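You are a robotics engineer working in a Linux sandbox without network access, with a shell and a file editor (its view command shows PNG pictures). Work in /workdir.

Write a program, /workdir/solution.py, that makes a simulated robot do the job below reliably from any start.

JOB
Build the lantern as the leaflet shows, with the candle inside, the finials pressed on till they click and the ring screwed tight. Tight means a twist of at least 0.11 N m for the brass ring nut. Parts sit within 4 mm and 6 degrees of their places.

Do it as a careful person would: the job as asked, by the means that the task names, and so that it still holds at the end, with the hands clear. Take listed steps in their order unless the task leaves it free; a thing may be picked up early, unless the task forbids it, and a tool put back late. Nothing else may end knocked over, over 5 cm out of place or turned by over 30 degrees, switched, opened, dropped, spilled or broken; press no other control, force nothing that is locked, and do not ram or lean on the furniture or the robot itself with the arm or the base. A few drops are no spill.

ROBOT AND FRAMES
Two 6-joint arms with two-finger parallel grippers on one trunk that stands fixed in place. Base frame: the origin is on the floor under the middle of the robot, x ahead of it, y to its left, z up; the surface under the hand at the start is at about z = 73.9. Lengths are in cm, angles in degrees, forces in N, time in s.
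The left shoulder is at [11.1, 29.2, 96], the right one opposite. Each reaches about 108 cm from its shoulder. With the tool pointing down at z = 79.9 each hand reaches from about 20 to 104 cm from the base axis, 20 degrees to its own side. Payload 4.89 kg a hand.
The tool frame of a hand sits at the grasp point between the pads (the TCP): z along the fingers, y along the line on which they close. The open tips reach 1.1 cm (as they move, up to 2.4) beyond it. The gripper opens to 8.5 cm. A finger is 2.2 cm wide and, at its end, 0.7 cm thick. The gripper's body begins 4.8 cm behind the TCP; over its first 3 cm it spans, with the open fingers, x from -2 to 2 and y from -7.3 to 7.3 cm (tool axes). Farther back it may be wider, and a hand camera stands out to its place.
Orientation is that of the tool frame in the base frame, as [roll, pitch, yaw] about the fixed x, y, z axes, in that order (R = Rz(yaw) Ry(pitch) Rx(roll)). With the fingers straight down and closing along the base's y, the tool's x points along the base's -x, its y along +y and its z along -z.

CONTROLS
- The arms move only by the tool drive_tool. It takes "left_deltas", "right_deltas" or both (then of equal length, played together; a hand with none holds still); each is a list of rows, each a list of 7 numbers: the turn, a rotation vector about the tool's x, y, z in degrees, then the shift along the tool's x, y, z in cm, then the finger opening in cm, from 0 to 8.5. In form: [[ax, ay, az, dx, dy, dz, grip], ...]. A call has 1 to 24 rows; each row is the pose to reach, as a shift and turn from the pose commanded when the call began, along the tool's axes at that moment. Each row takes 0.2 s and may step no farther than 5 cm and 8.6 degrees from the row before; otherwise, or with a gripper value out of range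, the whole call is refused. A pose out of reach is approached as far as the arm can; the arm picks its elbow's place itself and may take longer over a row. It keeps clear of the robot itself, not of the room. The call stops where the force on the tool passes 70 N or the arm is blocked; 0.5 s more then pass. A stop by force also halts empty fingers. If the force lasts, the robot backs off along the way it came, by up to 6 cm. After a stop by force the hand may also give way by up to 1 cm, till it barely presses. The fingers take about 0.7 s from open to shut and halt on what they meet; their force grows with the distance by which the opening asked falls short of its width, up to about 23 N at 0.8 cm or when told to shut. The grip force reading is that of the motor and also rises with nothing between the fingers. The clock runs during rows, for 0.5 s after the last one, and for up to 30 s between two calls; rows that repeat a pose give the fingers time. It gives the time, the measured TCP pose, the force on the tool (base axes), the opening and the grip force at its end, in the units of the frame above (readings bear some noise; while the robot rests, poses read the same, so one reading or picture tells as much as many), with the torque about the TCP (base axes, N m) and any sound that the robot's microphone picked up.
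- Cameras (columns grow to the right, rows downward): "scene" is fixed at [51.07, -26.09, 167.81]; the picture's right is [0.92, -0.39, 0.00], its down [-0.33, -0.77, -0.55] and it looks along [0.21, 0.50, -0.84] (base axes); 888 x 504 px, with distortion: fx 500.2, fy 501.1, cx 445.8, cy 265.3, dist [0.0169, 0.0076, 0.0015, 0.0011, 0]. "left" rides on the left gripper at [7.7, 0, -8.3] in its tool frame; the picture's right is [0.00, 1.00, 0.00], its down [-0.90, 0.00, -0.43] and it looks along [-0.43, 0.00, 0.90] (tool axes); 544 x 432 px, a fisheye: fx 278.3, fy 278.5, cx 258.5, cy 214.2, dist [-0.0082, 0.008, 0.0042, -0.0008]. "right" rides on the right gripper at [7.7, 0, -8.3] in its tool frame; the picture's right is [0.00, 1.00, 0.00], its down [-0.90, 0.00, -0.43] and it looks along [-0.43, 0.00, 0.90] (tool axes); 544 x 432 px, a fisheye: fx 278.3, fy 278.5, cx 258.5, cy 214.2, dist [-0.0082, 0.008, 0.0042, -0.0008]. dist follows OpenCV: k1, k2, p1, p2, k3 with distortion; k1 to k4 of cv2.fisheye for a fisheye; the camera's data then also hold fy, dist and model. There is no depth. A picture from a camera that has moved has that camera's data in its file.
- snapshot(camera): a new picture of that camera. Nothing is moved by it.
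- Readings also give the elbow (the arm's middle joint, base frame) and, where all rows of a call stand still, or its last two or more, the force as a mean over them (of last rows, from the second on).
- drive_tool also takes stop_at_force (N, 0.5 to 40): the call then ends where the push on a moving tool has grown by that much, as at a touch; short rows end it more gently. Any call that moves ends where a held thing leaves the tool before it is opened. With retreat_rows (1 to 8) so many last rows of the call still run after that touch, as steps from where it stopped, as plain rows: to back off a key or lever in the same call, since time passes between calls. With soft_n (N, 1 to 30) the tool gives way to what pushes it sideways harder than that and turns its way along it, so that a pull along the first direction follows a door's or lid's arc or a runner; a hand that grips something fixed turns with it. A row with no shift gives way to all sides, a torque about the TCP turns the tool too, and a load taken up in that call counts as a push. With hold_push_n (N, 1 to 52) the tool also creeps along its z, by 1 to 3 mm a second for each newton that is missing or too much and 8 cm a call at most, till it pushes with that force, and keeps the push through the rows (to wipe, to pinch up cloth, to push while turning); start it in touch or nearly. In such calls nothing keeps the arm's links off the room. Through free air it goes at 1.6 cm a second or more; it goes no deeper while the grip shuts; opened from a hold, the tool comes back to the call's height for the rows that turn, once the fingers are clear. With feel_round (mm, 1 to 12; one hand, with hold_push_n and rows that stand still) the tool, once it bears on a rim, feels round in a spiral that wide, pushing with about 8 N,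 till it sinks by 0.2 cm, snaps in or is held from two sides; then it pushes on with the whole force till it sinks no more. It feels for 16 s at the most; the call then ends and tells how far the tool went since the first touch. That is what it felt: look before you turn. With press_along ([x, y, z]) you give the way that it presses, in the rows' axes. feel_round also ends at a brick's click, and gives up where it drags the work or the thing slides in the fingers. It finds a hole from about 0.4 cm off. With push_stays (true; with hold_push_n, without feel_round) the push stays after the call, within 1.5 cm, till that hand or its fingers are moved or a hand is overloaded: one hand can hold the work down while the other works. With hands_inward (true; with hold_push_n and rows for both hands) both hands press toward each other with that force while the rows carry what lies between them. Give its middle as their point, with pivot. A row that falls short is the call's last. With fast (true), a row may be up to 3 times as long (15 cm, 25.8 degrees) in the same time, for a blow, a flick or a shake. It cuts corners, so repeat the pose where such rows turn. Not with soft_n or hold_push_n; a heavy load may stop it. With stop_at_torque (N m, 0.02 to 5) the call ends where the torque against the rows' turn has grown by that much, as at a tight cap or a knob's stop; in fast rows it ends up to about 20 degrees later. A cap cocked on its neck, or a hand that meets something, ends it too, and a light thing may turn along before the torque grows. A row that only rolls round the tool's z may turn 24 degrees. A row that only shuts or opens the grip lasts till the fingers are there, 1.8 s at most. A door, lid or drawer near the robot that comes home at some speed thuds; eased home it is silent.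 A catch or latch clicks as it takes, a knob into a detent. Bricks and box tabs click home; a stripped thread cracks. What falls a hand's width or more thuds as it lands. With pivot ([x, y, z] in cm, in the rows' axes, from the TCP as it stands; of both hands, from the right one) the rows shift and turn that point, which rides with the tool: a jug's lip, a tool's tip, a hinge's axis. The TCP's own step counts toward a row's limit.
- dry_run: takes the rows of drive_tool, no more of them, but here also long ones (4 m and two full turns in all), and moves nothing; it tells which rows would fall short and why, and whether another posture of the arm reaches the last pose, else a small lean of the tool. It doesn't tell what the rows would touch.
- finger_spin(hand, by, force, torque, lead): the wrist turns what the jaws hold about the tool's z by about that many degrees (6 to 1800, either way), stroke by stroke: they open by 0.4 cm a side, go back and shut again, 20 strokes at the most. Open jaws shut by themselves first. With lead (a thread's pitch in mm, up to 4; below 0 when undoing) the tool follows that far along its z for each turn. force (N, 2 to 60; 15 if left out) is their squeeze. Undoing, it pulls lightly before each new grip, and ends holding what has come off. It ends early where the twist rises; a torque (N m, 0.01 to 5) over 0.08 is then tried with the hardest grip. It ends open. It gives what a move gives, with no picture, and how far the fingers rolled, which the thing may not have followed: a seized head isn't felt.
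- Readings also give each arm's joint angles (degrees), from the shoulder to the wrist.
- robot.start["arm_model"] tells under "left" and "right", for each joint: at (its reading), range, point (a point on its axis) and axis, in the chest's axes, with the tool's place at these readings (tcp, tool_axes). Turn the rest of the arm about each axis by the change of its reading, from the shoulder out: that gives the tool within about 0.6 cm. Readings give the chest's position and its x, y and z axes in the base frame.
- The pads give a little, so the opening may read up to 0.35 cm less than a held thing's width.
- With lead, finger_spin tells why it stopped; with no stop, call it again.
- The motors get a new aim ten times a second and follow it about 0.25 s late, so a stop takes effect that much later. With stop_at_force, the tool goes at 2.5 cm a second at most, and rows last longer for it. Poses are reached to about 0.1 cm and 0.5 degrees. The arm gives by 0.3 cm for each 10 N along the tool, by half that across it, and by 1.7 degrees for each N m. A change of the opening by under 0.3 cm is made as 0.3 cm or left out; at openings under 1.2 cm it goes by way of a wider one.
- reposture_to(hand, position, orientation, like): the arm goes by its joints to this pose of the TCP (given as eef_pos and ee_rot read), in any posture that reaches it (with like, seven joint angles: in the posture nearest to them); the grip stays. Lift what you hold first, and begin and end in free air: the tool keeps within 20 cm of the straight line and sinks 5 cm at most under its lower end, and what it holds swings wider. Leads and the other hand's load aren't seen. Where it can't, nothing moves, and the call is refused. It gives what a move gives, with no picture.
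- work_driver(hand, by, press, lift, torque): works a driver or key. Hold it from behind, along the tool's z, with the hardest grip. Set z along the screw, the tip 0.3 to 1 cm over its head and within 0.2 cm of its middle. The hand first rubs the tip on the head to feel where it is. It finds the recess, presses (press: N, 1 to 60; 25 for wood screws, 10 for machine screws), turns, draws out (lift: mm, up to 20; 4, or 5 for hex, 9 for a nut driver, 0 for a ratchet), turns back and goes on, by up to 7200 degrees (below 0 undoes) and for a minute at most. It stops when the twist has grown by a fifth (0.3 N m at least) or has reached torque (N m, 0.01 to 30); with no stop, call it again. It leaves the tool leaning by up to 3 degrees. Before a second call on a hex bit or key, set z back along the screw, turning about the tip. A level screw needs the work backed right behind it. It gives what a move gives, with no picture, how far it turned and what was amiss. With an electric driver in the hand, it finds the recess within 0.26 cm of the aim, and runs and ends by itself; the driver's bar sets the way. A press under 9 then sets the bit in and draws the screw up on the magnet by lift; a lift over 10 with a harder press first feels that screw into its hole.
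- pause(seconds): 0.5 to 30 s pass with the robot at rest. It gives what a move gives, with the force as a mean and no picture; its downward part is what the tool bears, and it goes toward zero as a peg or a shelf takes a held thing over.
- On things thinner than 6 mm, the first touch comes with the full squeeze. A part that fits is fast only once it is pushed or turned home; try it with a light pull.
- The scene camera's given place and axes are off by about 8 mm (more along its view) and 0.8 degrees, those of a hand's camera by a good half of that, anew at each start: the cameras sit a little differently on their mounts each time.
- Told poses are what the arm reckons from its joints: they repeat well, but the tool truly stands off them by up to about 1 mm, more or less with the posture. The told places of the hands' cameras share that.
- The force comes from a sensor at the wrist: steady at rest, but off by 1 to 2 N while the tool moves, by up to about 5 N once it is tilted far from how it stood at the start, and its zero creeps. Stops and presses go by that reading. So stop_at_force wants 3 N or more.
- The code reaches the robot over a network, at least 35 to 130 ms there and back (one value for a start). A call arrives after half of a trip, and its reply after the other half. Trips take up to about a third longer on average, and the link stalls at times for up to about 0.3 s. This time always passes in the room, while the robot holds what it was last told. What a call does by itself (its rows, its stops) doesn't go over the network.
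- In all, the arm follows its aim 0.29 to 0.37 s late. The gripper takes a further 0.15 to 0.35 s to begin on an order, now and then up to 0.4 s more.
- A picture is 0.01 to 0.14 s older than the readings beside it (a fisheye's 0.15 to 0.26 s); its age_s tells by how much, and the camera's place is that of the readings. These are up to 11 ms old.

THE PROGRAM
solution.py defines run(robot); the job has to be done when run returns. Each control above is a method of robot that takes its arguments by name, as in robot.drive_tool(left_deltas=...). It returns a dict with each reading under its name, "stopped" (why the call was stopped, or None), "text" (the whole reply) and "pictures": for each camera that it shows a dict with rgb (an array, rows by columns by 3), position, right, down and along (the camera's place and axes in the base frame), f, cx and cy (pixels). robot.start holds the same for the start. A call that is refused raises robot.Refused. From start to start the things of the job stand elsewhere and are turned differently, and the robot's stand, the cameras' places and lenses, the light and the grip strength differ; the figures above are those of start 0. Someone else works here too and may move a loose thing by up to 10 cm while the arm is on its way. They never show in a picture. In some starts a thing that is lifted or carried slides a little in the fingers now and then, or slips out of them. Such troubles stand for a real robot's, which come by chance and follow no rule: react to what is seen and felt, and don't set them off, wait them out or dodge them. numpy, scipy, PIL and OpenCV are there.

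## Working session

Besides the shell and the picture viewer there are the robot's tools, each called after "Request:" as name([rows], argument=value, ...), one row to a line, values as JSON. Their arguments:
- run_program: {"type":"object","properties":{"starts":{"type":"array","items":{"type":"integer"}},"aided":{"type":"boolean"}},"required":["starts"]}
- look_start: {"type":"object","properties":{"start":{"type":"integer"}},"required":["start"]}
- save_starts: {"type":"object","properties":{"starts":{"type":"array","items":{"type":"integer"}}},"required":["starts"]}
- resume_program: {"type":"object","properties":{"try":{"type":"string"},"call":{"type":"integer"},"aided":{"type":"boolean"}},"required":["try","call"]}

Start 0 reads:
time_s: 0.0
left_eef_pos: [45.57, 43.17, 103.95]
left_ee_rot: [-180.0, 0.0, -180.0]
left_wrist_force: [0.0, 0.0, 0.0]
left_torque: [0.0, 0.0, 0.0]
left_grip_width: 8.51
left_grip_force: 0.0
left_joint angles: [-21.5, -14.9, 0.0, 118.0, 103.1, 90.0, -21.5]
left_elbow: [-3.88, 37.39, 137.07]
right_eef_pos: [56.01, 0.49, 98.72]
right_ee_rot: [-180.0, 0.0, 180.0]
right_wrist_force: [0.0, 0.0, 0.0]
right_torque: [0.0, 0.0, 0.0]
right_grip_width: 8.51
right_grip_force: 0.0
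right_joint angles: [28.6, 23.5, 0.0, 84.4, 107.9, 90.0, 28.5]
right_elbow: [20.61, -33.29, 135.02]
chest position: [-0.0, 0.01, 96.0]
chest axes: [[1.0, 0.0, 0.0], [0.0, 1.0, 0.0], [0.0, 0.0, 1.0]]
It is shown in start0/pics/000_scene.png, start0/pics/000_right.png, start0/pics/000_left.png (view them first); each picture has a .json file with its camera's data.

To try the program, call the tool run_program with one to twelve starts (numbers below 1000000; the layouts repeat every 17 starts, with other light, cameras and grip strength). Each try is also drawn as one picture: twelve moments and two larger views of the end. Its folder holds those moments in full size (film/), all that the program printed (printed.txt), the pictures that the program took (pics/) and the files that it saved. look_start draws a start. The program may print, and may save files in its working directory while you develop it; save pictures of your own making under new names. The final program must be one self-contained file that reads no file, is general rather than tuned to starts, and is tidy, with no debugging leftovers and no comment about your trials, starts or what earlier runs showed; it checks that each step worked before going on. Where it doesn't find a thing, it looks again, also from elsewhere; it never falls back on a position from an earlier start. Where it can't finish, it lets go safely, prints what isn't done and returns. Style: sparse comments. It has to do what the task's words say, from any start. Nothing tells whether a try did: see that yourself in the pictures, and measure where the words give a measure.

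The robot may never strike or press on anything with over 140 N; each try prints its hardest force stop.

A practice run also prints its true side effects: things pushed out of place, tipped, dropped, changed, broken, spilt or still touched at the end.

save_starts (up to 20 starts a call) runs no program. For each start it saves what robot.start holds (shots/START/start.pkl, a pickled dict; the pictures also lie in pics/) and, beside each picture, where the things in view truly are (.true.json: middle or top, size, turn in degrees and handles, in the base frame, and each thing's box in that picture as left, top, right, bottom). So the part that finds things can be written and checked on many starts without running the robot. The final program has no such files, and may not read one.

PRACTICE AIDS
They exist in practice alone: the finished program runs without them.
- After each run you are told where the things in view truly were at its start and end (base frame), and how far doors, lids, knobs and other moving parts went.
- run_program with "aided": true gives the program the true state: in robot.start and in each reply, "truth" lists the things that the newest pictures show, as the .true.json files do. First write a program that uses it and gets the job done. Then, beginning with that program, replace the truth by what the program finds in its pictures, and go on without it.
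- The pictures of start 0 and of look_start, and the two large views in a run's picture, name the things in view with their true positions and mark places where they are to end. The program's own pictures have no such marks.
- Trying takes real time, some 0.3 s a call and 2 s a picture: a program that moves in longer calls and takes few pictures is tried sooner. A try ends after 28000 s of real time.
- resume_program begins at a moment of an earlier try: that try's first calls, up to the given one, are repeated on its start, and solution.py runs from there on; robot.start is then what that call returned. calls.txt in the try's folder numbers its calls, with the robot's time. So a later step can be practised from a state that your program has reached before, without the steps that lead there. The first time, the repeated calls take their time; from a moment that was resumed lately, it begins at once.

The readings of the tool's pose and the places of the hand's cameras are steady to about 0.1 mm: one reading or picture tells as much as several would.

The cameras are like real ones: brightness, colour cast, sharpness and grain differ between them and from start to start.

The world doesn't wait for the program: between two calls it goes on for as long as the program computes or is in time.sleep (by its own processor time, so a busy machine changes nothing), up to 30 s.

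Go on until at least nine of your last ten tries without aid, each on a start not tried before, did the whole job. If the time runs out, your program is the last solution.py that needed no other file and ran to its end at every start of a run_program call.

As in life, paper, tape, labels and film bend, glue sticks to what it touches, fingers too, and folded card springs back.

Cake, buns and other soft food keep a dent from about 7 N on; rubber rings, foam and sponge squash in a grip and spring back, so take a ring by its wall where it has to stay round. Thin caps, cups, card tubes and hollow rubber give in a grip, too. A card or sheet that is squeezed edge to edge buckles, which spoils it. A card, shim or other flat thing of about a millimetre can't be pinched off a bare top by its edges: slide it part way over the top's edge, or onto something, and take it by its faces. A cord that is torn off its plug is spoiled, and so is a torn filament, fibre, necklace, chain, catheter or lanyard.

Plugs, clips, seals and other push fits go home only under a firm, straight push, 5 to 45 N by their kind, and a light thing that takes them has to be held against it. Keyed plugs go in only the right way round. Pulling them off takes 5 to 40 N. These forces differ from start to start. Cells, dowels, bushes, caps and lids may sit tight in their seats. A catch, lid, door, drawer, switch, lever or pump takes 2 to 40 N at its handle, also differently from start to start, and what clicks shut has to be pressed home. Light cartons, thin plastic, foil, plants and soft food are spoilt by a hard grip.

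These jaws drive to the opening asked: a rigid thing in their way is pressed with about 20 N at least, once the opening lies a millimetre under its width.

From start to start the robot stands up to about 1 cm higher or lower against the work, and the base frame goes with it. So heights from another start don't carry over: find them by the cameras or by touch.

```bash
cd /workdir; ls -laR . | head -50; cat start0/pics/*.json
```

```text
.:
total 16
drwxr-xr-x  4 agent agent 4096 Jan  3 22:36 .
drwxr-xr-x 22 root  root  4096 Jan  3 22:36 ..
drwxr-xr-x  2 agent agent 4096 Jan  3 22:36 pics
drwxr-xr-x  3 agent agent 4096 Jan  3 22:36 start0

./pics:
total 8
drwxr-xr-x 2 agent agent 4096 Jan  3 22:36 .
drwxr-xr-x 4 agent agent 4096 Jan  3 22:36 ..

./start0:
total 12
drwxr-xr-x 3 agent agent 4096 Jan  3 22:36 .
drwxr-xr-x 4 agent agent 4096 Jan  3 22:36 ..
drwxr-xr-x 2 agent agent 4096 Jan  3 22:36 pics

./start0/pics:
total 1208
drwxr-xr-x 2 agent agent   4096 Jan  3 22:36 .
drwxr-xr-x 3 agent agent   4096 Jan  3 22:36 ..
-rw-r--r-- 1 agent agent    269 Jan  1  1970 000_left.json
-rw-r--r-- 1 agent agent 319912 Jan  1  1970 000_left.png
-rw-r--r-- 1 agent agent    268 Jan  1  1970 000_right.json
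-rw-r--r-- 1 agent agent 333160 Jan  1  1970 000_right.png
-rw-r--r-- 1 agent agent    274 Jan  1  1970 000_scene.json
-rw-r--r-- 1 agent agent 553033 Jan  1  1970 000_scene.png
{"position": [37.85, 43.1, 112.23], "right": [-0.0007, 1.0, -0.0008], "down": [0.9031, 0.001, 0.4293], "along": [0.4293, -0.0004, -0.9031], "f": 278.3, "cx": 258.5, "cy": 214.2, "fy": 278.5, "dist": [-0.0082, 0.008, 0.0042, -0.0008], "model": "fisheye", "age_s": 0.167}{"position": [48.3, 0.49, 106.95], "right": [-0.0006, 1.0, -0.0009], "down": [0.9029, 0.001, 0.4297], "along": [0.4297, -0.0005, -0.9029], "f": 278.3, "cx": 258.5, "cy": 214.2, "fy": 278.5, "dist": [-0.0082, 0.008, 0.0042, -0.0008], "model": "fisheye", "age_s": 0.199}{"position": [51.07, -26.09, 167.81], "right": [0.9194, -0.3933, 0.0], "down": [-0.3294, -0.7701, -0.5463], "along": [0.2149, 0.5023, -0.8376], "f": 500.2, "cx": 445.8, "cy": 265.3, "fy": 501.1, "dist": [0.0169, 0.0076, 0.0015, 0.0011, 0], "model": "radial", "age_s": 0.034}
```

View /workdir/start0/pics/000_scene.png

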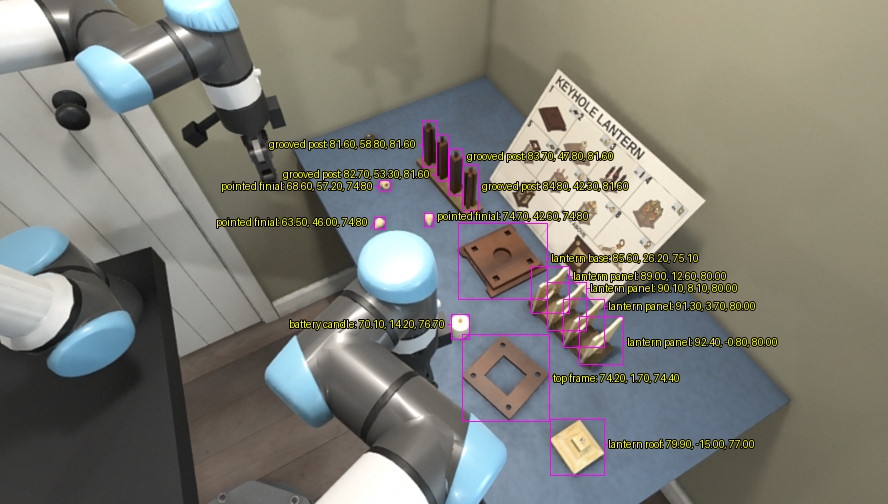

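View /workdir/start0/pics/000_right.png

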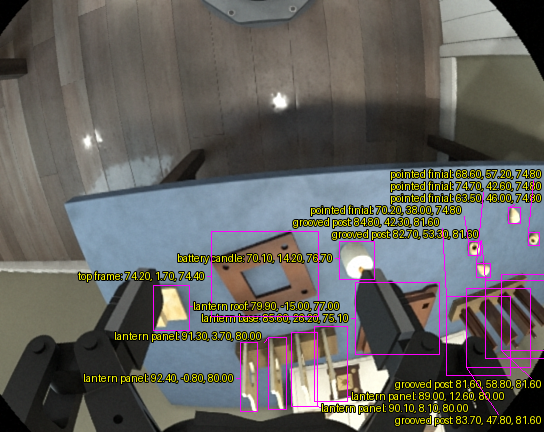

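View /workdir/start0/pics/000_left.png

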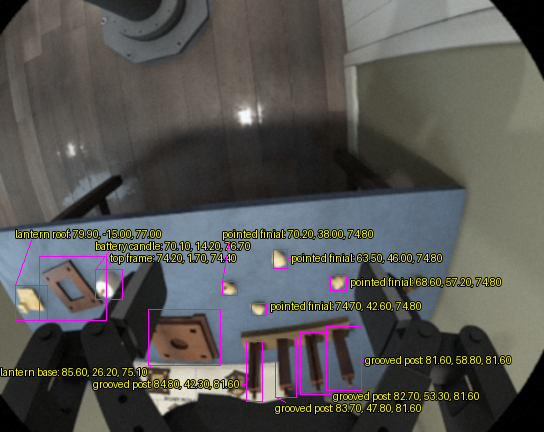

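Request:
save_starts(starts=[0,1,2,3,4,5,6,7,8,9,10,11,12,13,14,15,16])

```text
shots/0: start.pkl, pics/000_scene.true.json, pics/000_right.true.json, pics/000_left.true.json
shots/1: start.pkl, pics/000_scene.true.json, pics/000_right.true.json, pics/000_left.true.json
shots/2: start.pkl, pics/000_scene.true.json, pics/000_right.true.json, pics/000_left.true.json
shots/3: start.pkl, pics/000_scene.true.json, pics/000_right.true.json, pics/000_left.true.json
shots/4: start.pkl, pics/000_scene.true.json, pics/000_right.true.json, pics/000_left.true.json
shots/5: start.pkl, pics/000_scene.true.json, pics/000_right.true.json, pics/000_left.true.json
shots/6: start.pkl, pics/000_scene.true.json, pics/000_right.true.json, pics/000_left.true.json
shots/7: start.pkl, pics/000_scene.true.json, pics/000_right.true.json, pics/000_left.true.json
shots/8: start.pkl, pics/000_scene.true.json, pics/000_right.true.json, pics/000_left.true.json
shots/9: start.pkl, pics/000_scene.true.json, pics/000_right.true.json, pics/000_left.true.json
shots/10: start.pkl, pics/000_scene.true.json, pics/000_right.true.json, pics/000_left.true.json
shots/11: start.pkl, pics/000_scene.true.json, pics/000_right.true.json, pics/000_left.true.json
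shots/12: start.pkl, pics/000_scene.true.json, pics/000_right.true.json, pics/000_left.true.json
shots/13: start.pkl, pics/000_scene.true.json, pics/000_right.true.json, pics/000_left.true.json
shots/14: start.pkl, pics/000_scene.true.json, pics/000_right.true.json, pics/000_left.true.json
shots/15: start.pkl, pics/000_scene.true.json, pics/000_right.true.json, pics/000_left.true.json
shots/16: start.pkl, pics/000_scene.true.json, pics/000_right.true.json, pics/000_left.true.json
```

```bash
cd /workdir; ls -R shots | head -30; cat shots/0/pics/*scene.true.json; nproc; free -g; python3 -V; pip list 2>/dev/null
```

```text
shots:
0
1
10
11
12
13
14
15
16
2
3
4
5
6
7
8
9

shots/0:
pics
start.pkl

shots/0/pics:
000_left.json
000_left.png
000_left.true.json
000_right.json
000_right.png
000_right.true.json
{"time_s": 0.0, "things": [{"name": "lantern base", "centre": [85.6, 26.2, 75.1], "size": [14.4, 14.4, 2.4], "yaw": -173.0, "tilt": 0, "foot_top_z": [73.9, 76.3], "box": [458, 223, 547, 299]}, {"name": "grooved post", "centre": [81.6, 58.8, 81.6], "size": [2.2, 2.2, 14.4], "yaw": -79.0, "tilt": 0, "foot_top_z": [74.4, 88.8], "box": [422, 120, 436, 166]}, {"name": "lantern panel", "centre": [89.0, 12.6, 80.0], "size": [7.4, 0.6, 11.0], "yaw": 15.0, "tilt": 0, "foot_top_z": [74.5, 85.5], "box": [531, 266, 569, 313]}, {"name": "grooved post", "centre": [82.7, 53.3, 81.6], "size": [2.2, 2.2, 14.4], "yaw": 101.0, "tilt": 0, "foot_top_z": [74.4, 88.8], "box": [436, 135, 448, 180]}, {"name": "lantern panel", "centre": [90.1, 8.1, 80.0], "size": [7.4, 0.6, 11.0], "yaw": 15.0, "tilt": 0, "foot_top_z": [74.5, 85.5], "box": [547, 282, 586, 330]}, {"name": "grooved post", "centre": [83.7, 47.8, 81.6], "size": [2.2, 2.2, 14.4], "yaw": 11.0, "tilt": 0, "foot_top_z": [74.4, 88.8], "box":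 [449, 149, 463, 195]}, {"name": "lantern panel", "centre": [91.3, 3.7, 80.0], "size": [7.4, 0.6, 11.0], "yaw": 15.0, "tilt": 0, "foot_top_z": [74.5, 85.5], "box": [563, 299, 604, 347]}, {"name": "grooved post", "centre": [84.8, 42.3, 81.6], "size": [2.2, 2.2, 14.4], "yaw": -169.0, "tilt": 0, "foot_top_z": [74.4, 88.8], "box": [463, 165, 478, 210]}, {"name": "lantern panel", "centre": [92.4, -0.8, 80.0], "size": [7.4, 0.6, 11.0], "yaw": 15.0, "tilt": 0, "foot_top_z": [74.5, 85.5], "box": [579, 316, 623, 364]}, {"name": "battery candle", "centre": [70.1, 14.2, 76.7], "size": [3.8, 3.8, 5.6], "yaw": -36.0, "tilt": 0, "foot_top_z": [73.9, 79.5], "box": [451, 314, 469, 339]}, {"name": "top frame", "centre": [74.2, 1.7, 74.4], "size": [12.0, 12.0, 1.0], "yaw": 113.0, "tilt": 0, "foot_top_z": [73.9, 74.9], "box": [462, 334, 549, 421]}, {"name": "lantern roof", "centre": [79.9, -15.0, 77.0], "size": [6.8, 6.8, 6.1], "yaw": -82.0, "tilt": 0, "foot_top_z": [73.9, 80.0], "box": [550, 419, 604, 475]}, {"name": "pointed finial", "centre": [70.2, 38.0, 74.8], "size": [2.1, 2.1, 2.7], "yaw": 72.0, "tilt": 113, "foot_top_z": [73.1, 76.4]}, {"name": "pointed finial", "centre": [63.5, 46.0, 74.8], "size": [2.1, 2.1, 2.7], "yaw": -179.0, "tilt": 113, "foot_top_z": [73.1, 76.4], "box": [374, 217, 385, 229]}, {"name": "pointed finial", "centre": [74.7, 42.6, 74.8], "size": [2.1, 2.1, 2.7], "yaw": -131.0, "tilt": 113, "foot_top_z": [73.1, 76.4], "box": [424, 213, 433, 226]}, {"name": "pointed finial", "centre": [68.6, 57.2, 74.8], "size": [2.1, 2.1, 2.7], "yaw": 92.0, "tilt": 113, "foot_top_z": [73.1, 76.4], "box": [379, 180, 390, 190]}]}2
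               total        used        free      shared  buff/cache   available
Mem:               3           0           3           0           0           3
Swap:              0           0           0
Python 3.13.15
```

```bash
cd /workdir; python3 -c "
import pickle,json,glob
s=pickle.load(open('shots/0/start.pkl','rb'))
for k,v in s.items():
    if k!='pictures': print(k,v)
print({k:{a:(b if a!='rgb' else b.shape) for a,b in v.items()} for k,v in s['pictures'].items()})
for i in range(17):
    seen={}
    for f in glob.glob(f'shots/{i}/pics/*.true.json'):
        for t in json.load(open(f))['things']:
            seen[(t['name'],tuple(t['centre']))]=t
    print('START',i)
    for k,t in sorted(seen.items()):
        print('  ',{a:b for a,b in t.items() if a!='box'}.values())
" | sed 's/dict_values//' | head -150; python3 -c "
import cv2,scipy,numpy,PIL;print(cv2.__version__,scipy.__version__,numpy.__version__,PIL.__version__)
import pkgutil;print([m.name for m in pkgutil.iter_modules() if 'site-p' in str(m.module_finder)])"; which gcc g++ cc
```

```text
stopped None
text time_s: 0.0
left_eef_pos: [45.57, 43.17, 103.95]
left_ee_rot: [-180.0, 0.0, -180.0]
left_wrist_force: [0.0, 0.0, 0.0]
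left_torque: [0.0, 0.0, 0.0]
left_grip_width: 8.51
left_grip_force: 0.0
left_joint angles: [-21.5, -14.9, 0.0, 118.0, 103.1, 90.0, -21.5]
left_elbow: [-3.88, 37.39, 137.07]
right_eef_pos: [56.01, 0.49, 98.72]
right_ee_rot: [-180.0, 0.0, 180.0]
right_wrist_force: [0.0, 0.0, 0.0]
right_torque: [0.0, 0.0, 0.0]
right_grip_width: 8.51
right_grip_force: 0.0
right_joint angles: [28.6, 23.5, 0.0, 84.4, 107.9, 90.0, 28.5]
right_elbow: [20.61, -33.29, 135.02]
chest position: [-0.0, 0.01, 96.0]
chest axes: [[1.0, 0.0, 0.0], [0.0, 1.0, 0.0], [0.0, 0.0, 1.0]]
time_s 0.0
left_eef_pos [45.57, 43.17, 103.95]
left_ee_rot [-180.0, 0.0, -180.0]
left_wrist_force [0.0, 0.0, 0.0]
left_torque [0.0, 0.0, 0.0]
left_grip_width 8.51
left_grip_force 0.0
left_joint angles [-21.5, -14.9, 0.0, 118.0, 103.1, 90.0, -21.5]
left_elbow [-3.88, 37.39, 137.07]
right_eef_pos [56.01, 0.49, 98.72]
right_ee_rot [-180.0, 0.0, 180.0]
right_wrist_force [0.0, 0.0, 0.0]
right_torque [0.0, 0.0, 0.0]
right_grip_width 8.51
right_grip_force 0.0
right_joint angles [28.6, 23.5, 0.0, 84.4, 107.9, 90.0, 28.5]
right_elbow [20.61, -33.29, 135.02]
chest position [-0.0, 0.01, 96.0]
chest axes [[1.0, 0.0, 0.0], [0.0, 1.0, 0.0], [0.0, 0.0, 1.0]]
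arm_model {'left': {'at': [-21.48, -14.89, 0.0, 118.02, 103.11, 90.0, -21.48], 'range': [[-170.0, 170.0], [-95.0, 112.0], [0.0, 0.0], [2.0, 164.0], [-66.0, 273.0], [-170.0, 170.0], [-175.0, 175.0]], 'point': [[6.0, 42.0, 0.0], [11.05, 29.16, 0.0], [11.05, 29.16, 0.0], [-3.9, 37.35, 41.07], [31.62, 51.33, 32.17], [36.27, 39.51, 32.16], [45.57, 43.17, 22.16]], 'axis': [[0.0, 0.0, -1.0], [-0.3662, 0.9305, 0.0], [0.0, 0.0, 0.0], [-0.3662, 0.9305, 0.0], [0.3662, -0.9305, 0.0], [0.9305, 0.3662, -0.0005], [0.0005, 0.0001, 1.0]], 'slides': [False, False, False, False, False, False, False], 'tcp': [45.56, 43.17, 7.96], 'tool_axes': [[-1.0, 0.0, 0.0005], [0.0, 1.0, -0.0001], [-0.0005, -0.0001, -1.0]]}, 'right': {'at': [28.55, 23.5, 0.0, 84.42, 107.92, 89.99, 28.53], 'range': [[-170.0, 170.0], [-95.0, 112.0], [0.0, 0.0], [2.0, 164.0], [-66.0, 273.0], [-170.0, 170.0], [-175.0, 175.0]], 'point': [[6.0, -42.0, 0.0], [-0.6, -29.88, 0.0], [-0.6, -29.88, 0.0], [20.55, -33.29, 38.98], [53.31, -15.46, 26.91], [47.24, -4.3, 26.91], [56.03, 0.48, 16.91]], 'axis': [[0.0, 0.0, 1.0], [-0.4779, 0.8784, 0.0], [0.0, 0.0, 0.0], [-0.4779, 0.8784, 0.0], [0.4779, -0.8784, 0.0], [-0.8784, -0.4779, 0.0], [-0.0001, 0.0002, -1.0]], 'slides': [False, False, False, False, False, False, False], 'tcp': [56.02, 0.48, 2.71], 'tool_axes': [[-1.0, -0.0003, 0.0001], [-0.0003, 1.0, 0.0002], [-0.0001, 0.0002, -1.0]]}}
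{'scene': {'position': array([ 51.07, -26.09, 167.81]), 'right': array([ 0.9194, -0.3933,  0.    ]), 'down': array([-0.3294, -0.7701, -0.5463]), 'along': array([ 0.2149,  0.5023, -0.8376]), 'f': 500.2, 'cx': 445.8, 'cy': 265.3, 'fy': 501.1, 'dist': array([0.0169, 0.0076, 0.0015, 0.0011, 0.    ]), 'model': 'radial', 'age_s': 0.034, 'rgb': (504, 888, 3)}, 'right': {'position': array([ 48.3 ,   0.49, 106.95]), 'right': array([-6.e-04,  1.e+00, -9.e-04]), 'down': array([0.9029, 0.001 , 0.4297]), 'along': array([ 4.297e-01, -5.000e-04, -9.029e-01]), 'f': 278.3, 'cx': 258.5, 'cy': 214.2, 'fy': 278.5, 'dist': array([-0.0082,  0.008 ,  0.0042, -0.0008]), 'model': 'fisheye', 'age_s': 0.199, 'rgb': (432, 544, 3)}, 'left': {'position': array([ 37.85,  43.1 , 112.23]), 'right': array([-7.e-04,  1.e+00, -8.e-04]), 'down': array([0.9031, 0.001 , 0.4293]), 'along': array([ 4.293e-01, -4.000e-04, -9.031e-01]), 'f': 278.3, 'cx': 258.5, 'cy': 214.2, 'fy': 278.5, 'dist': array([-0.0082,  0.008 ,  0.0042, -0.0008]), 'model': 'fisheye', 'age_s': 0.167, 'rgb': (432, 544, 3)}}
START 0
   (['battery candle', [70.1, 14.2, 76.7], [3.8, 3.8, 5.6], -36.0, 0, [73.9, 79.5]])
   (['grooved post', [81.6, 58.8, 81.6], [2.2, 2.2, 14.4], -79.0, 0, [74.4, 88.8]])
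   (['grooved post', [82.7, 53.3, 81.6], [2.2, 2.2, 14.4], 101.0, 0, [74.4, 88.8]])
   (['grooved post', [83.7, 47.8, 81.6], [2.2, 2.2, 14.4], 11.0, 0, [74.4, 88.8]])
   (['grooved post', [84.8, 42.3, 81.6], [2.2, 2.2, 14.4], -169.0, 0, [74.4, 88.8]])
   (['lantern base', [85.6, 26.2, 75.1], [14.4, 14.4, 2.4], -173.0, 0, [73.9, 76.3]])
   (['lantern panel', [89.0, 12.6, 80.0], [7.4, 0.6, 11.0], 15.0, 0, [74.5, 85.5]])
   (['lantern panel', [90.1, 8.1, 80.0], [7.4, 0.6, 11.0], 15.0, 0, [74.5, 85.5]])
   (['lantern panel', [91.3, 3.7, 80.0], [7.4, 0.6, 11.0], 15.0, 0, [74.5, 85.5]])
   (['lantern panel', [92.4, -0.8, 80.0], [7.4, 0.6, 11.0], 15.0, 0, [74.5, 85.5]])
   (['lantern roof', [79.9, -15.0, 77.0], [6.8, 6.8, 6.1], -82.0, 0, [73.9, 80.0]])
   (['pointed finial', [63.5, 46.0, 74.8], [2.1, 2.1, 2.7], -179.0, 113, [73.1, 76.4]])
   (['pointed finial', [68.6, 57.2, 74.8], [2.1, 2.1, 2.7], 92.0, 113, [73.1, 76.4]])
   (['pointed finial', [70.2, 38.0, 74.8], [2.1, 2.1, 2.7], 72.0, 113, [73.1, 76.4]])
   (['pointed finial', [74.7, 42.6, 74.8], [2.1, 2.1, 2.7], -131.0, 113, [73.1, 76.4]])
   (['top frame', [74.2, 1.7, 74.4], [12.0, 12.0, 1.0], 113.0, 0, [73.9, 74.9]])
START 1
   (['battery candle', [99.3, -2.0, 76.7], [3.8, 3.8, 5.6], 102.0, 0, [73.9, 79.5]])
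   (['grooved post', [89.0, -31.1, 81.6], [2.2, 2.2, 14.4], 143.0, 0, [74.4, 88.8]])
   (['grooved post', [92.4, -26.7, 81.6], [2.2, 2.2, 14.4], -37.0, 0, [74.4, 88.8]])
   (['grooved post', [95.8, -22.2, 81.6], [2.2, 2.2, 14.4], 53.0, 0, [74.4, 88.8]])
   (['grooved post', [99.1, -17.7, 81.6], [2.2, 2.2, 14.4], -127.0, 0, [74.4, 88.8]])
   (['lantern base', [77.6, -45.3, 75.1], [14.4, 14.4, 2.4], -127.0, 0, [73.9, 76.3]])
   (['lantern panel', [60.6, -64.9, 80.0], [7.4, 0.6, 11.0], -36.0, 0, [74.5, 85.5]])
   (['lantern panel', [63.3, -61.2, 80.0], [7.4, 0.6, 11.0], -36.0, 0, [74.5, 85.5]])
   (['lantern panel', [66.0, -57.5, 80.0], [7.4, 0.6, 11.0], -36.0, 0, [74.5, 85.5]])
   (['lantern panel', [68.7, -53.7, 80.0], [7.4, 0.6, 11.0], -36.0, 0, [74.5, 85.5]])
   (['lantern roof', [42.9, -69.8, 76.9], [6.8, 6.8, 6.1], 164.0, 0, [73.9, 80.0]])
   (['pointed finial', [66.8, -39.5, 74.7], [2.1, 2.1, 2.7], -133.0, 113, [73.1, 76.4]])
   (['pointed finial', [82.0, -27.1, 74.7], [2.1, 2.1, 2.7], 96.0, 113, [73.1, 76.4]])
   (['pointed finial', [88.5, -15.5, 74.7], [2.1, 2.1, 2.7], 135.0, 113, [73.1, 76.4]])
   (['pointed finial', [92.3, -37.5, 74.7], [2.1, 2.1, 2.7], -128.0, 113, [73.2, 76.2]])
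   (['top frame', [50.1, -49.0, 74.4], [12.0, 12.0, 1.0], -53.0, 0, [73.9, 74.9]])
START 2
   (['battery candle', [59.0, -18.5, 77.8], [3.8, 3.8, 5.6], 170.0, 0, [75.0, 80.6]])
   (['grooved post', [82.4, 32.4, 82.7], [2.2, 2.2, 14.4], -72.0, 0, [75.5, 89.9]])
   (['grooved post', [84.2, 27.1, 82.7], [2.2, 2.2, 14.4], 108.0, 0, [75.5, 89.9]])
   (['grooved post', [85.9, 21.8, 82.7], [2.2, 2.2, 14.4], 18.0, 0, [75.5, 89.9]])
   (['grooved post', [87.7, 16.5, 82.7], [2.2, 2.2, 14.4], -162.0, 0, [75.5, 89.9]])
   (['lantern base', [79.9, -3.1, 76.2], [14.4, 14.4, 2.4], 14.0, 0, [75.0, 77.4]])
   (['lantern panel', [80.5, -41.9, 81.1], [7.4, 0.6, 11.0], -26.0, 0, [75.6, 86.6]])
   (['lantern panel', [82.5, -37.7, 81.1], [7.4, 0.6, 11.0], -26.0, 0, [75.6, 86.6]])
   (['lantern panel', [84.5, -33.6, 81.1], [7.4, 0.6, 11.0], -26.0, 0, [75.6, 86.6]])
   (['lantern panel', [86.5, -29.4, 81.1], [7.4, 0.6, 11.0], -26.0, 0, [75.6, 86.6]])
   (['lantern roof', [61.6, -39.9, 78.0], [6.8, 6.8, 6.1], 104.0, 0, [75.0, 81.1]])
   (['pointed finial', [60.6, -2.1, 75.8], [2.1, 2.1, 2.7], 112.0, 113, [74.2, 77.4]])
   (['pointed finial', [72.3, 11.5, 75.8], [2.1, 2.1, 2.7], -97.0, 113, [74.2, 77.4]])
   (['pointed finial', [90.8, 7.9, 75.8], [2.1, 2.1, 2.7], -3.0, 113, [74.2, 77.4]])
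   (['pointed finial', [100.1, 34.9, 75.8], [2.1, 2.1, 2.7], 148.0, 113, [74.2, 77.4]])
   (['top frame', [68.5, -25.1, 75.5], [12.0, 12.0, 1.0], 168.0, 0, [75.0, 76.0]])
START 3
   (['battery candle', [74.0, 19.6, 76.5], [3.8, 3.8, 5.6], 51.0, 0, [73.7, 79.3]])
   (['grooved post', [87.2, 31.5, 81.4], [2.2, 2.2, 14.4], 173.0, 0, [74.2, 88.6]])
   (['grooved post', [87.9, 37.0, 81.4], [2.2, 2.2, 14.4], -7.0, 0, [74.2, 88.6]])
   (['grooved post', [88.5, 42.6, 81.4], [2.2, 2.2, 14.4], 83.0, 0, [74.2, 88.6]])
   (['grooved post', [89.2, 48.1, 81.4], [2.2, 2.2, 14.4], -97.0, 0, [74.2, 88.6]])
   (['lantern base', [88.0, 6.3, 74.9], [14.4, 14.4, 2.4], 83.0, 0, [73.7, 76.1]])
   (['lantern panel', [91.5, -26.3, 79.8], [7.4, 0.6, 11.0], -3.0, 0, [74.3, 85.3]])
   (['lantern panel', [91.7, -21.7, 79.8], [7.4, 0.6, 11.0], -3.0, 0, [74.3, 85.3]])
   (['lantern panel', [91.9, -17.1, 79.8], [7.4, 0.6, 11.0], -3.0, 0, [74.3, 85.3]])
   (['lantern panel', [92.1, -12.5, 79.8], [7.4, 0.6, 11.0], -3.0, 0, [74.3, 85.3]])
   (['lantern roof', [75.6, -36.0, 76.8], [6.8, 6.8, 6.1], -92.0, 0, [73.7, 79.8]])
   (['pointed finial', [74.3, 39.0, 74.5], [2.1, 2.1, 2.7], -111.0, 113, [72.9, 76.2]])
   (['pointed finial', [78.9, 35.7, 74.5], [2.1, 2.1, 2.7], -48.0, 113, [72.9, 76.2]])
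   (['pointed finial', [84.8, 23.0, 74.5], [2.1, 2.1, 2.7], 137.0, 113, [72.9, 76.2]])
   (['pointed finial', [97.4, 49.7, 74.5], [2.1, 2.1, 2.7], 89.0, 113, [72.9, 76.2]])
   (['top frame', [74.8, -14.6, 74.2], [12.0, 12.0, 1.0], -158.0, 0, [73.7, 74.7]])
START 4
   (['battery candle', [98.8, 33.7, 76.1], [3.8, 3.8, 5.6], 133.0, 0, [73.3, 78.9]])
   (['grooved post', [86.9, 25.1, 81.0], [2.2, 2.2, 14.4], 169.0, 0, [73.8, 88.2]])
   (['grooved post', [87.9, 30.6, 81.0], [2.2, 2.2, 14.4], -11.0, 0, [73.8, 88.2]])
   (['grooved post', [89.0, 36.1, 81.0], [2.2, 2.2, 14.4], 79.0, 0, [73.8, 88.2]])
   (['grooved post', [90.0, 41.6, 81.0], [2.2, 2.2, 14.4], -101.0, 0, [73.8, 88.2]])
   (['lantern base', [80.1, 9.6, 74.5], [14.4, 14.4, 2.4], -135.0, 0, [73.3, 75.7]])
   (['lantern panel', [86.0, -26.4, 79.4], [7.4, 0.6, 11.0], -1.0, 0, [73.9, 84.9]])
   (['lantern panel', [86.0, -21.8, 79.4], [7.4, 0.6, 11.0], -1.0, 0, [73.9, 84.9]])
   (['lantern panel', [86.1, -17.2, 79.4], [7.4, 0.6, 11.0], -1.0, 0, [73.9, 84.9]])
   (['lantern panel', [86.1, -12.6, 79.4], [7.4, 0.6, 11.0], -1.0, 0, [73.9, 84.9]])
   (['lantern roof', [69.1, -28.4, 76.3], [6.8, 6.8, 6.1], 71.0, 0, [73.3, 79.4]])
   (['pointed finial', [67.2, 54.3, 74.1], [2.1, 2.1, 2.7], -82.0, 113, [72.5, 75.7]])
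   (['pointed finial', [72.2, 26.8, 74.1], [2.1, 2.1, 2.7], 137.0, 113, [72.5, 75.7]])
   (['pointed finial', [74.0, 50.4, 74.1], [2.1, 2.1, 2.7], 119.0, 113, [72.5, 75.7]])
   (['pointed finial', [77.4, 39.4, 74.1], [2.1, 2.1, 2.7], 39.0, 113, [72.5, 75.7]])
   (['top frame', [71.3, -8.8, 73.8], [12.0, 12.0, 1.0], 176.0, 0, [73.3, 74.3]])
START 5
   (['battery candle', [86.3, 0.0, 77.7], [3.8, 3.8, 5.6], 166.0, 0, [74.9, 80.5]])
   (['grooved post', [89.8, 31.4, 82.6], [2.2, 2.2, 14.4], 163.0, 0, [75.4, 89.8]])
   (['grooved post', [91.4, 36.8, 82.6], [2.2, 2.2, 14.4], -17.0, 0, [75.4, 89.8]])
   (['grooved post', [93.0, 42.2, 82.6], [2.2, 2.2, 14.4], 73.0, 0, [75.4, 89.8]])
   (['grooved post', [94.6, 47.5, 82.6], [2.2, 2.2, 14.4], -107.0, 0, [75.4, 89.8]])
   (['lantern base', [90.3, 11.9, 76.1], [14.4, 14.4, 2.4], -91.0, 0, [74.9, 77.3]])
   (['lantern panel', [93.4, -11.4, 81.0], [7.4, 0.6, 11.0], 6.0, 0, [75.5, 86.5]])
   (['lantern panel', [93.8, -16.0, 81.0], [7.4, 0.6, 11.0], 6.0, 0, [75.5, 86.5]])
   (['lantern panel', [94.3, -20.5, 81.0], [7.4, 0.6, 11.0], 6.0, 0, [75.5, 86.5]])
   (['lantern panel', [94.7, -25.1, 81.0], [7.4, 0.6, 11.0], 6.0, 0, [75.5, 86.5]])
   (['lantern roof', [80.6, -21.6, 77.9], [6.8, 6.8, 6.1], 13.0, 0, [74.9, 81.0]])
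   (['pointed finial', [72.2, 14.9, 75.7], [2.1, 2.1, 2.7], 148.0, 113, [74.1, 77.4]])
   (['pointed finial', [75.3, 44.1, 75.7], [2.1, 2.1, 2.7], 22.0, 113, [74.1, 77.4]])
   (['pointed finial', [81.5, 22.6, 75.7], [2.1, 2.1, 2.7], 137.0, 113, [74.1, 77.4]])
   (['pointed finial', [83.6, 40.7, 75.7], [2.1, 2.1, 2.7], 25.0, 113, [74.1, 77.4]])
   (['top frame', [72.5, 2.2, 75.4], [12.0, 12.0, 1.0], 21.0, 0, [74.9, 75.9]])
START 6
   (['battery candle', [72.4, 37.8, 76.6], [3.8, 3.8, 5.6], 177.0, 0, [73.8, 79.4]])
   (['grooved post', [83.3, 52.3, 81.5], [2.2, 2.2, 14.4], -74.0, 0, [74.3, 88.7]])
   (['grooved post', [84.9, 46.9, 81.5], [2.2, 2.2, 14.4], 106.0, 0, [74.3, 88.7]])
   (['grooved post', [86.4, 41.5, 81.5], [2.2, 2.2, 14.4], 16.0, 0, [74.3, 88.7]])
   (['grooved post', [88.0, 36.2, 81.5], [2.2, 2.2, 14.4], -164.0, 0, [74.3, 88.7]])
   (['lantern base', [82.4, 22.1, 75.0], [14.4, 14.4, 2.4], -85.0, 0, [73.8, 76.2]])
4.12.0 1.16.1 2.3.5 12.3.0
['OpenGL', 'PIL', 'absl', 'etils', 'fsspec', 'glfw', 'importlib_resources', 'mujoco', 'numpy', 'scipy', 'typing_extensions', 'zipp']which: no gcc in (/usr/local/sbin:/usr/local/bin:/usr/sbin:/usr/bin:/sbin:/bin)
which: no g++ in (/usr/local/sbin:/usr/local/bin:/usr/sbin:/usr/bin:/sbin:/bin)
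which: no cc in (/usr/local/sbin:/usr/local/bin:/usr/sbin:/usr/bin:/sbin:/bin)
```

```bash
cd /workdir; mkdir -p v; python3 -c "
import cv2,numpy as np
ims=[cv2.imread(f'shots/{i}/pics/000_scene.png') for i in range(17)]
for k in range(0,16,4):
    cv2.imwrite(f'v/m{k}.png',np.vstack([np.hstack(ims[k:k+2]),np.hstack(ims[k+2:k+4])]))
print([i.shape for i in ims])
cv2.imwrite('v/a.png',cv2.resize(ims[0][50:400,340:740],None,fx=4,fy=4,interpolation=cv2.INTER_CUBIC))
"
```

```text
[(504, 888, 3), (504, 888, 3), (504, 888, 3), (504, 888, 3), (504, 888, 3), (504, 888, 3), (504, 888, 3), (504, 888, 3), (504, 888, 3), (504, 888, 3), (504, 888, 3), (504, 888, 3), (504, 888, 3), (504, 888, 3), (504, 888, 3), (504, 888, 3), (504, 888, 3)]
```

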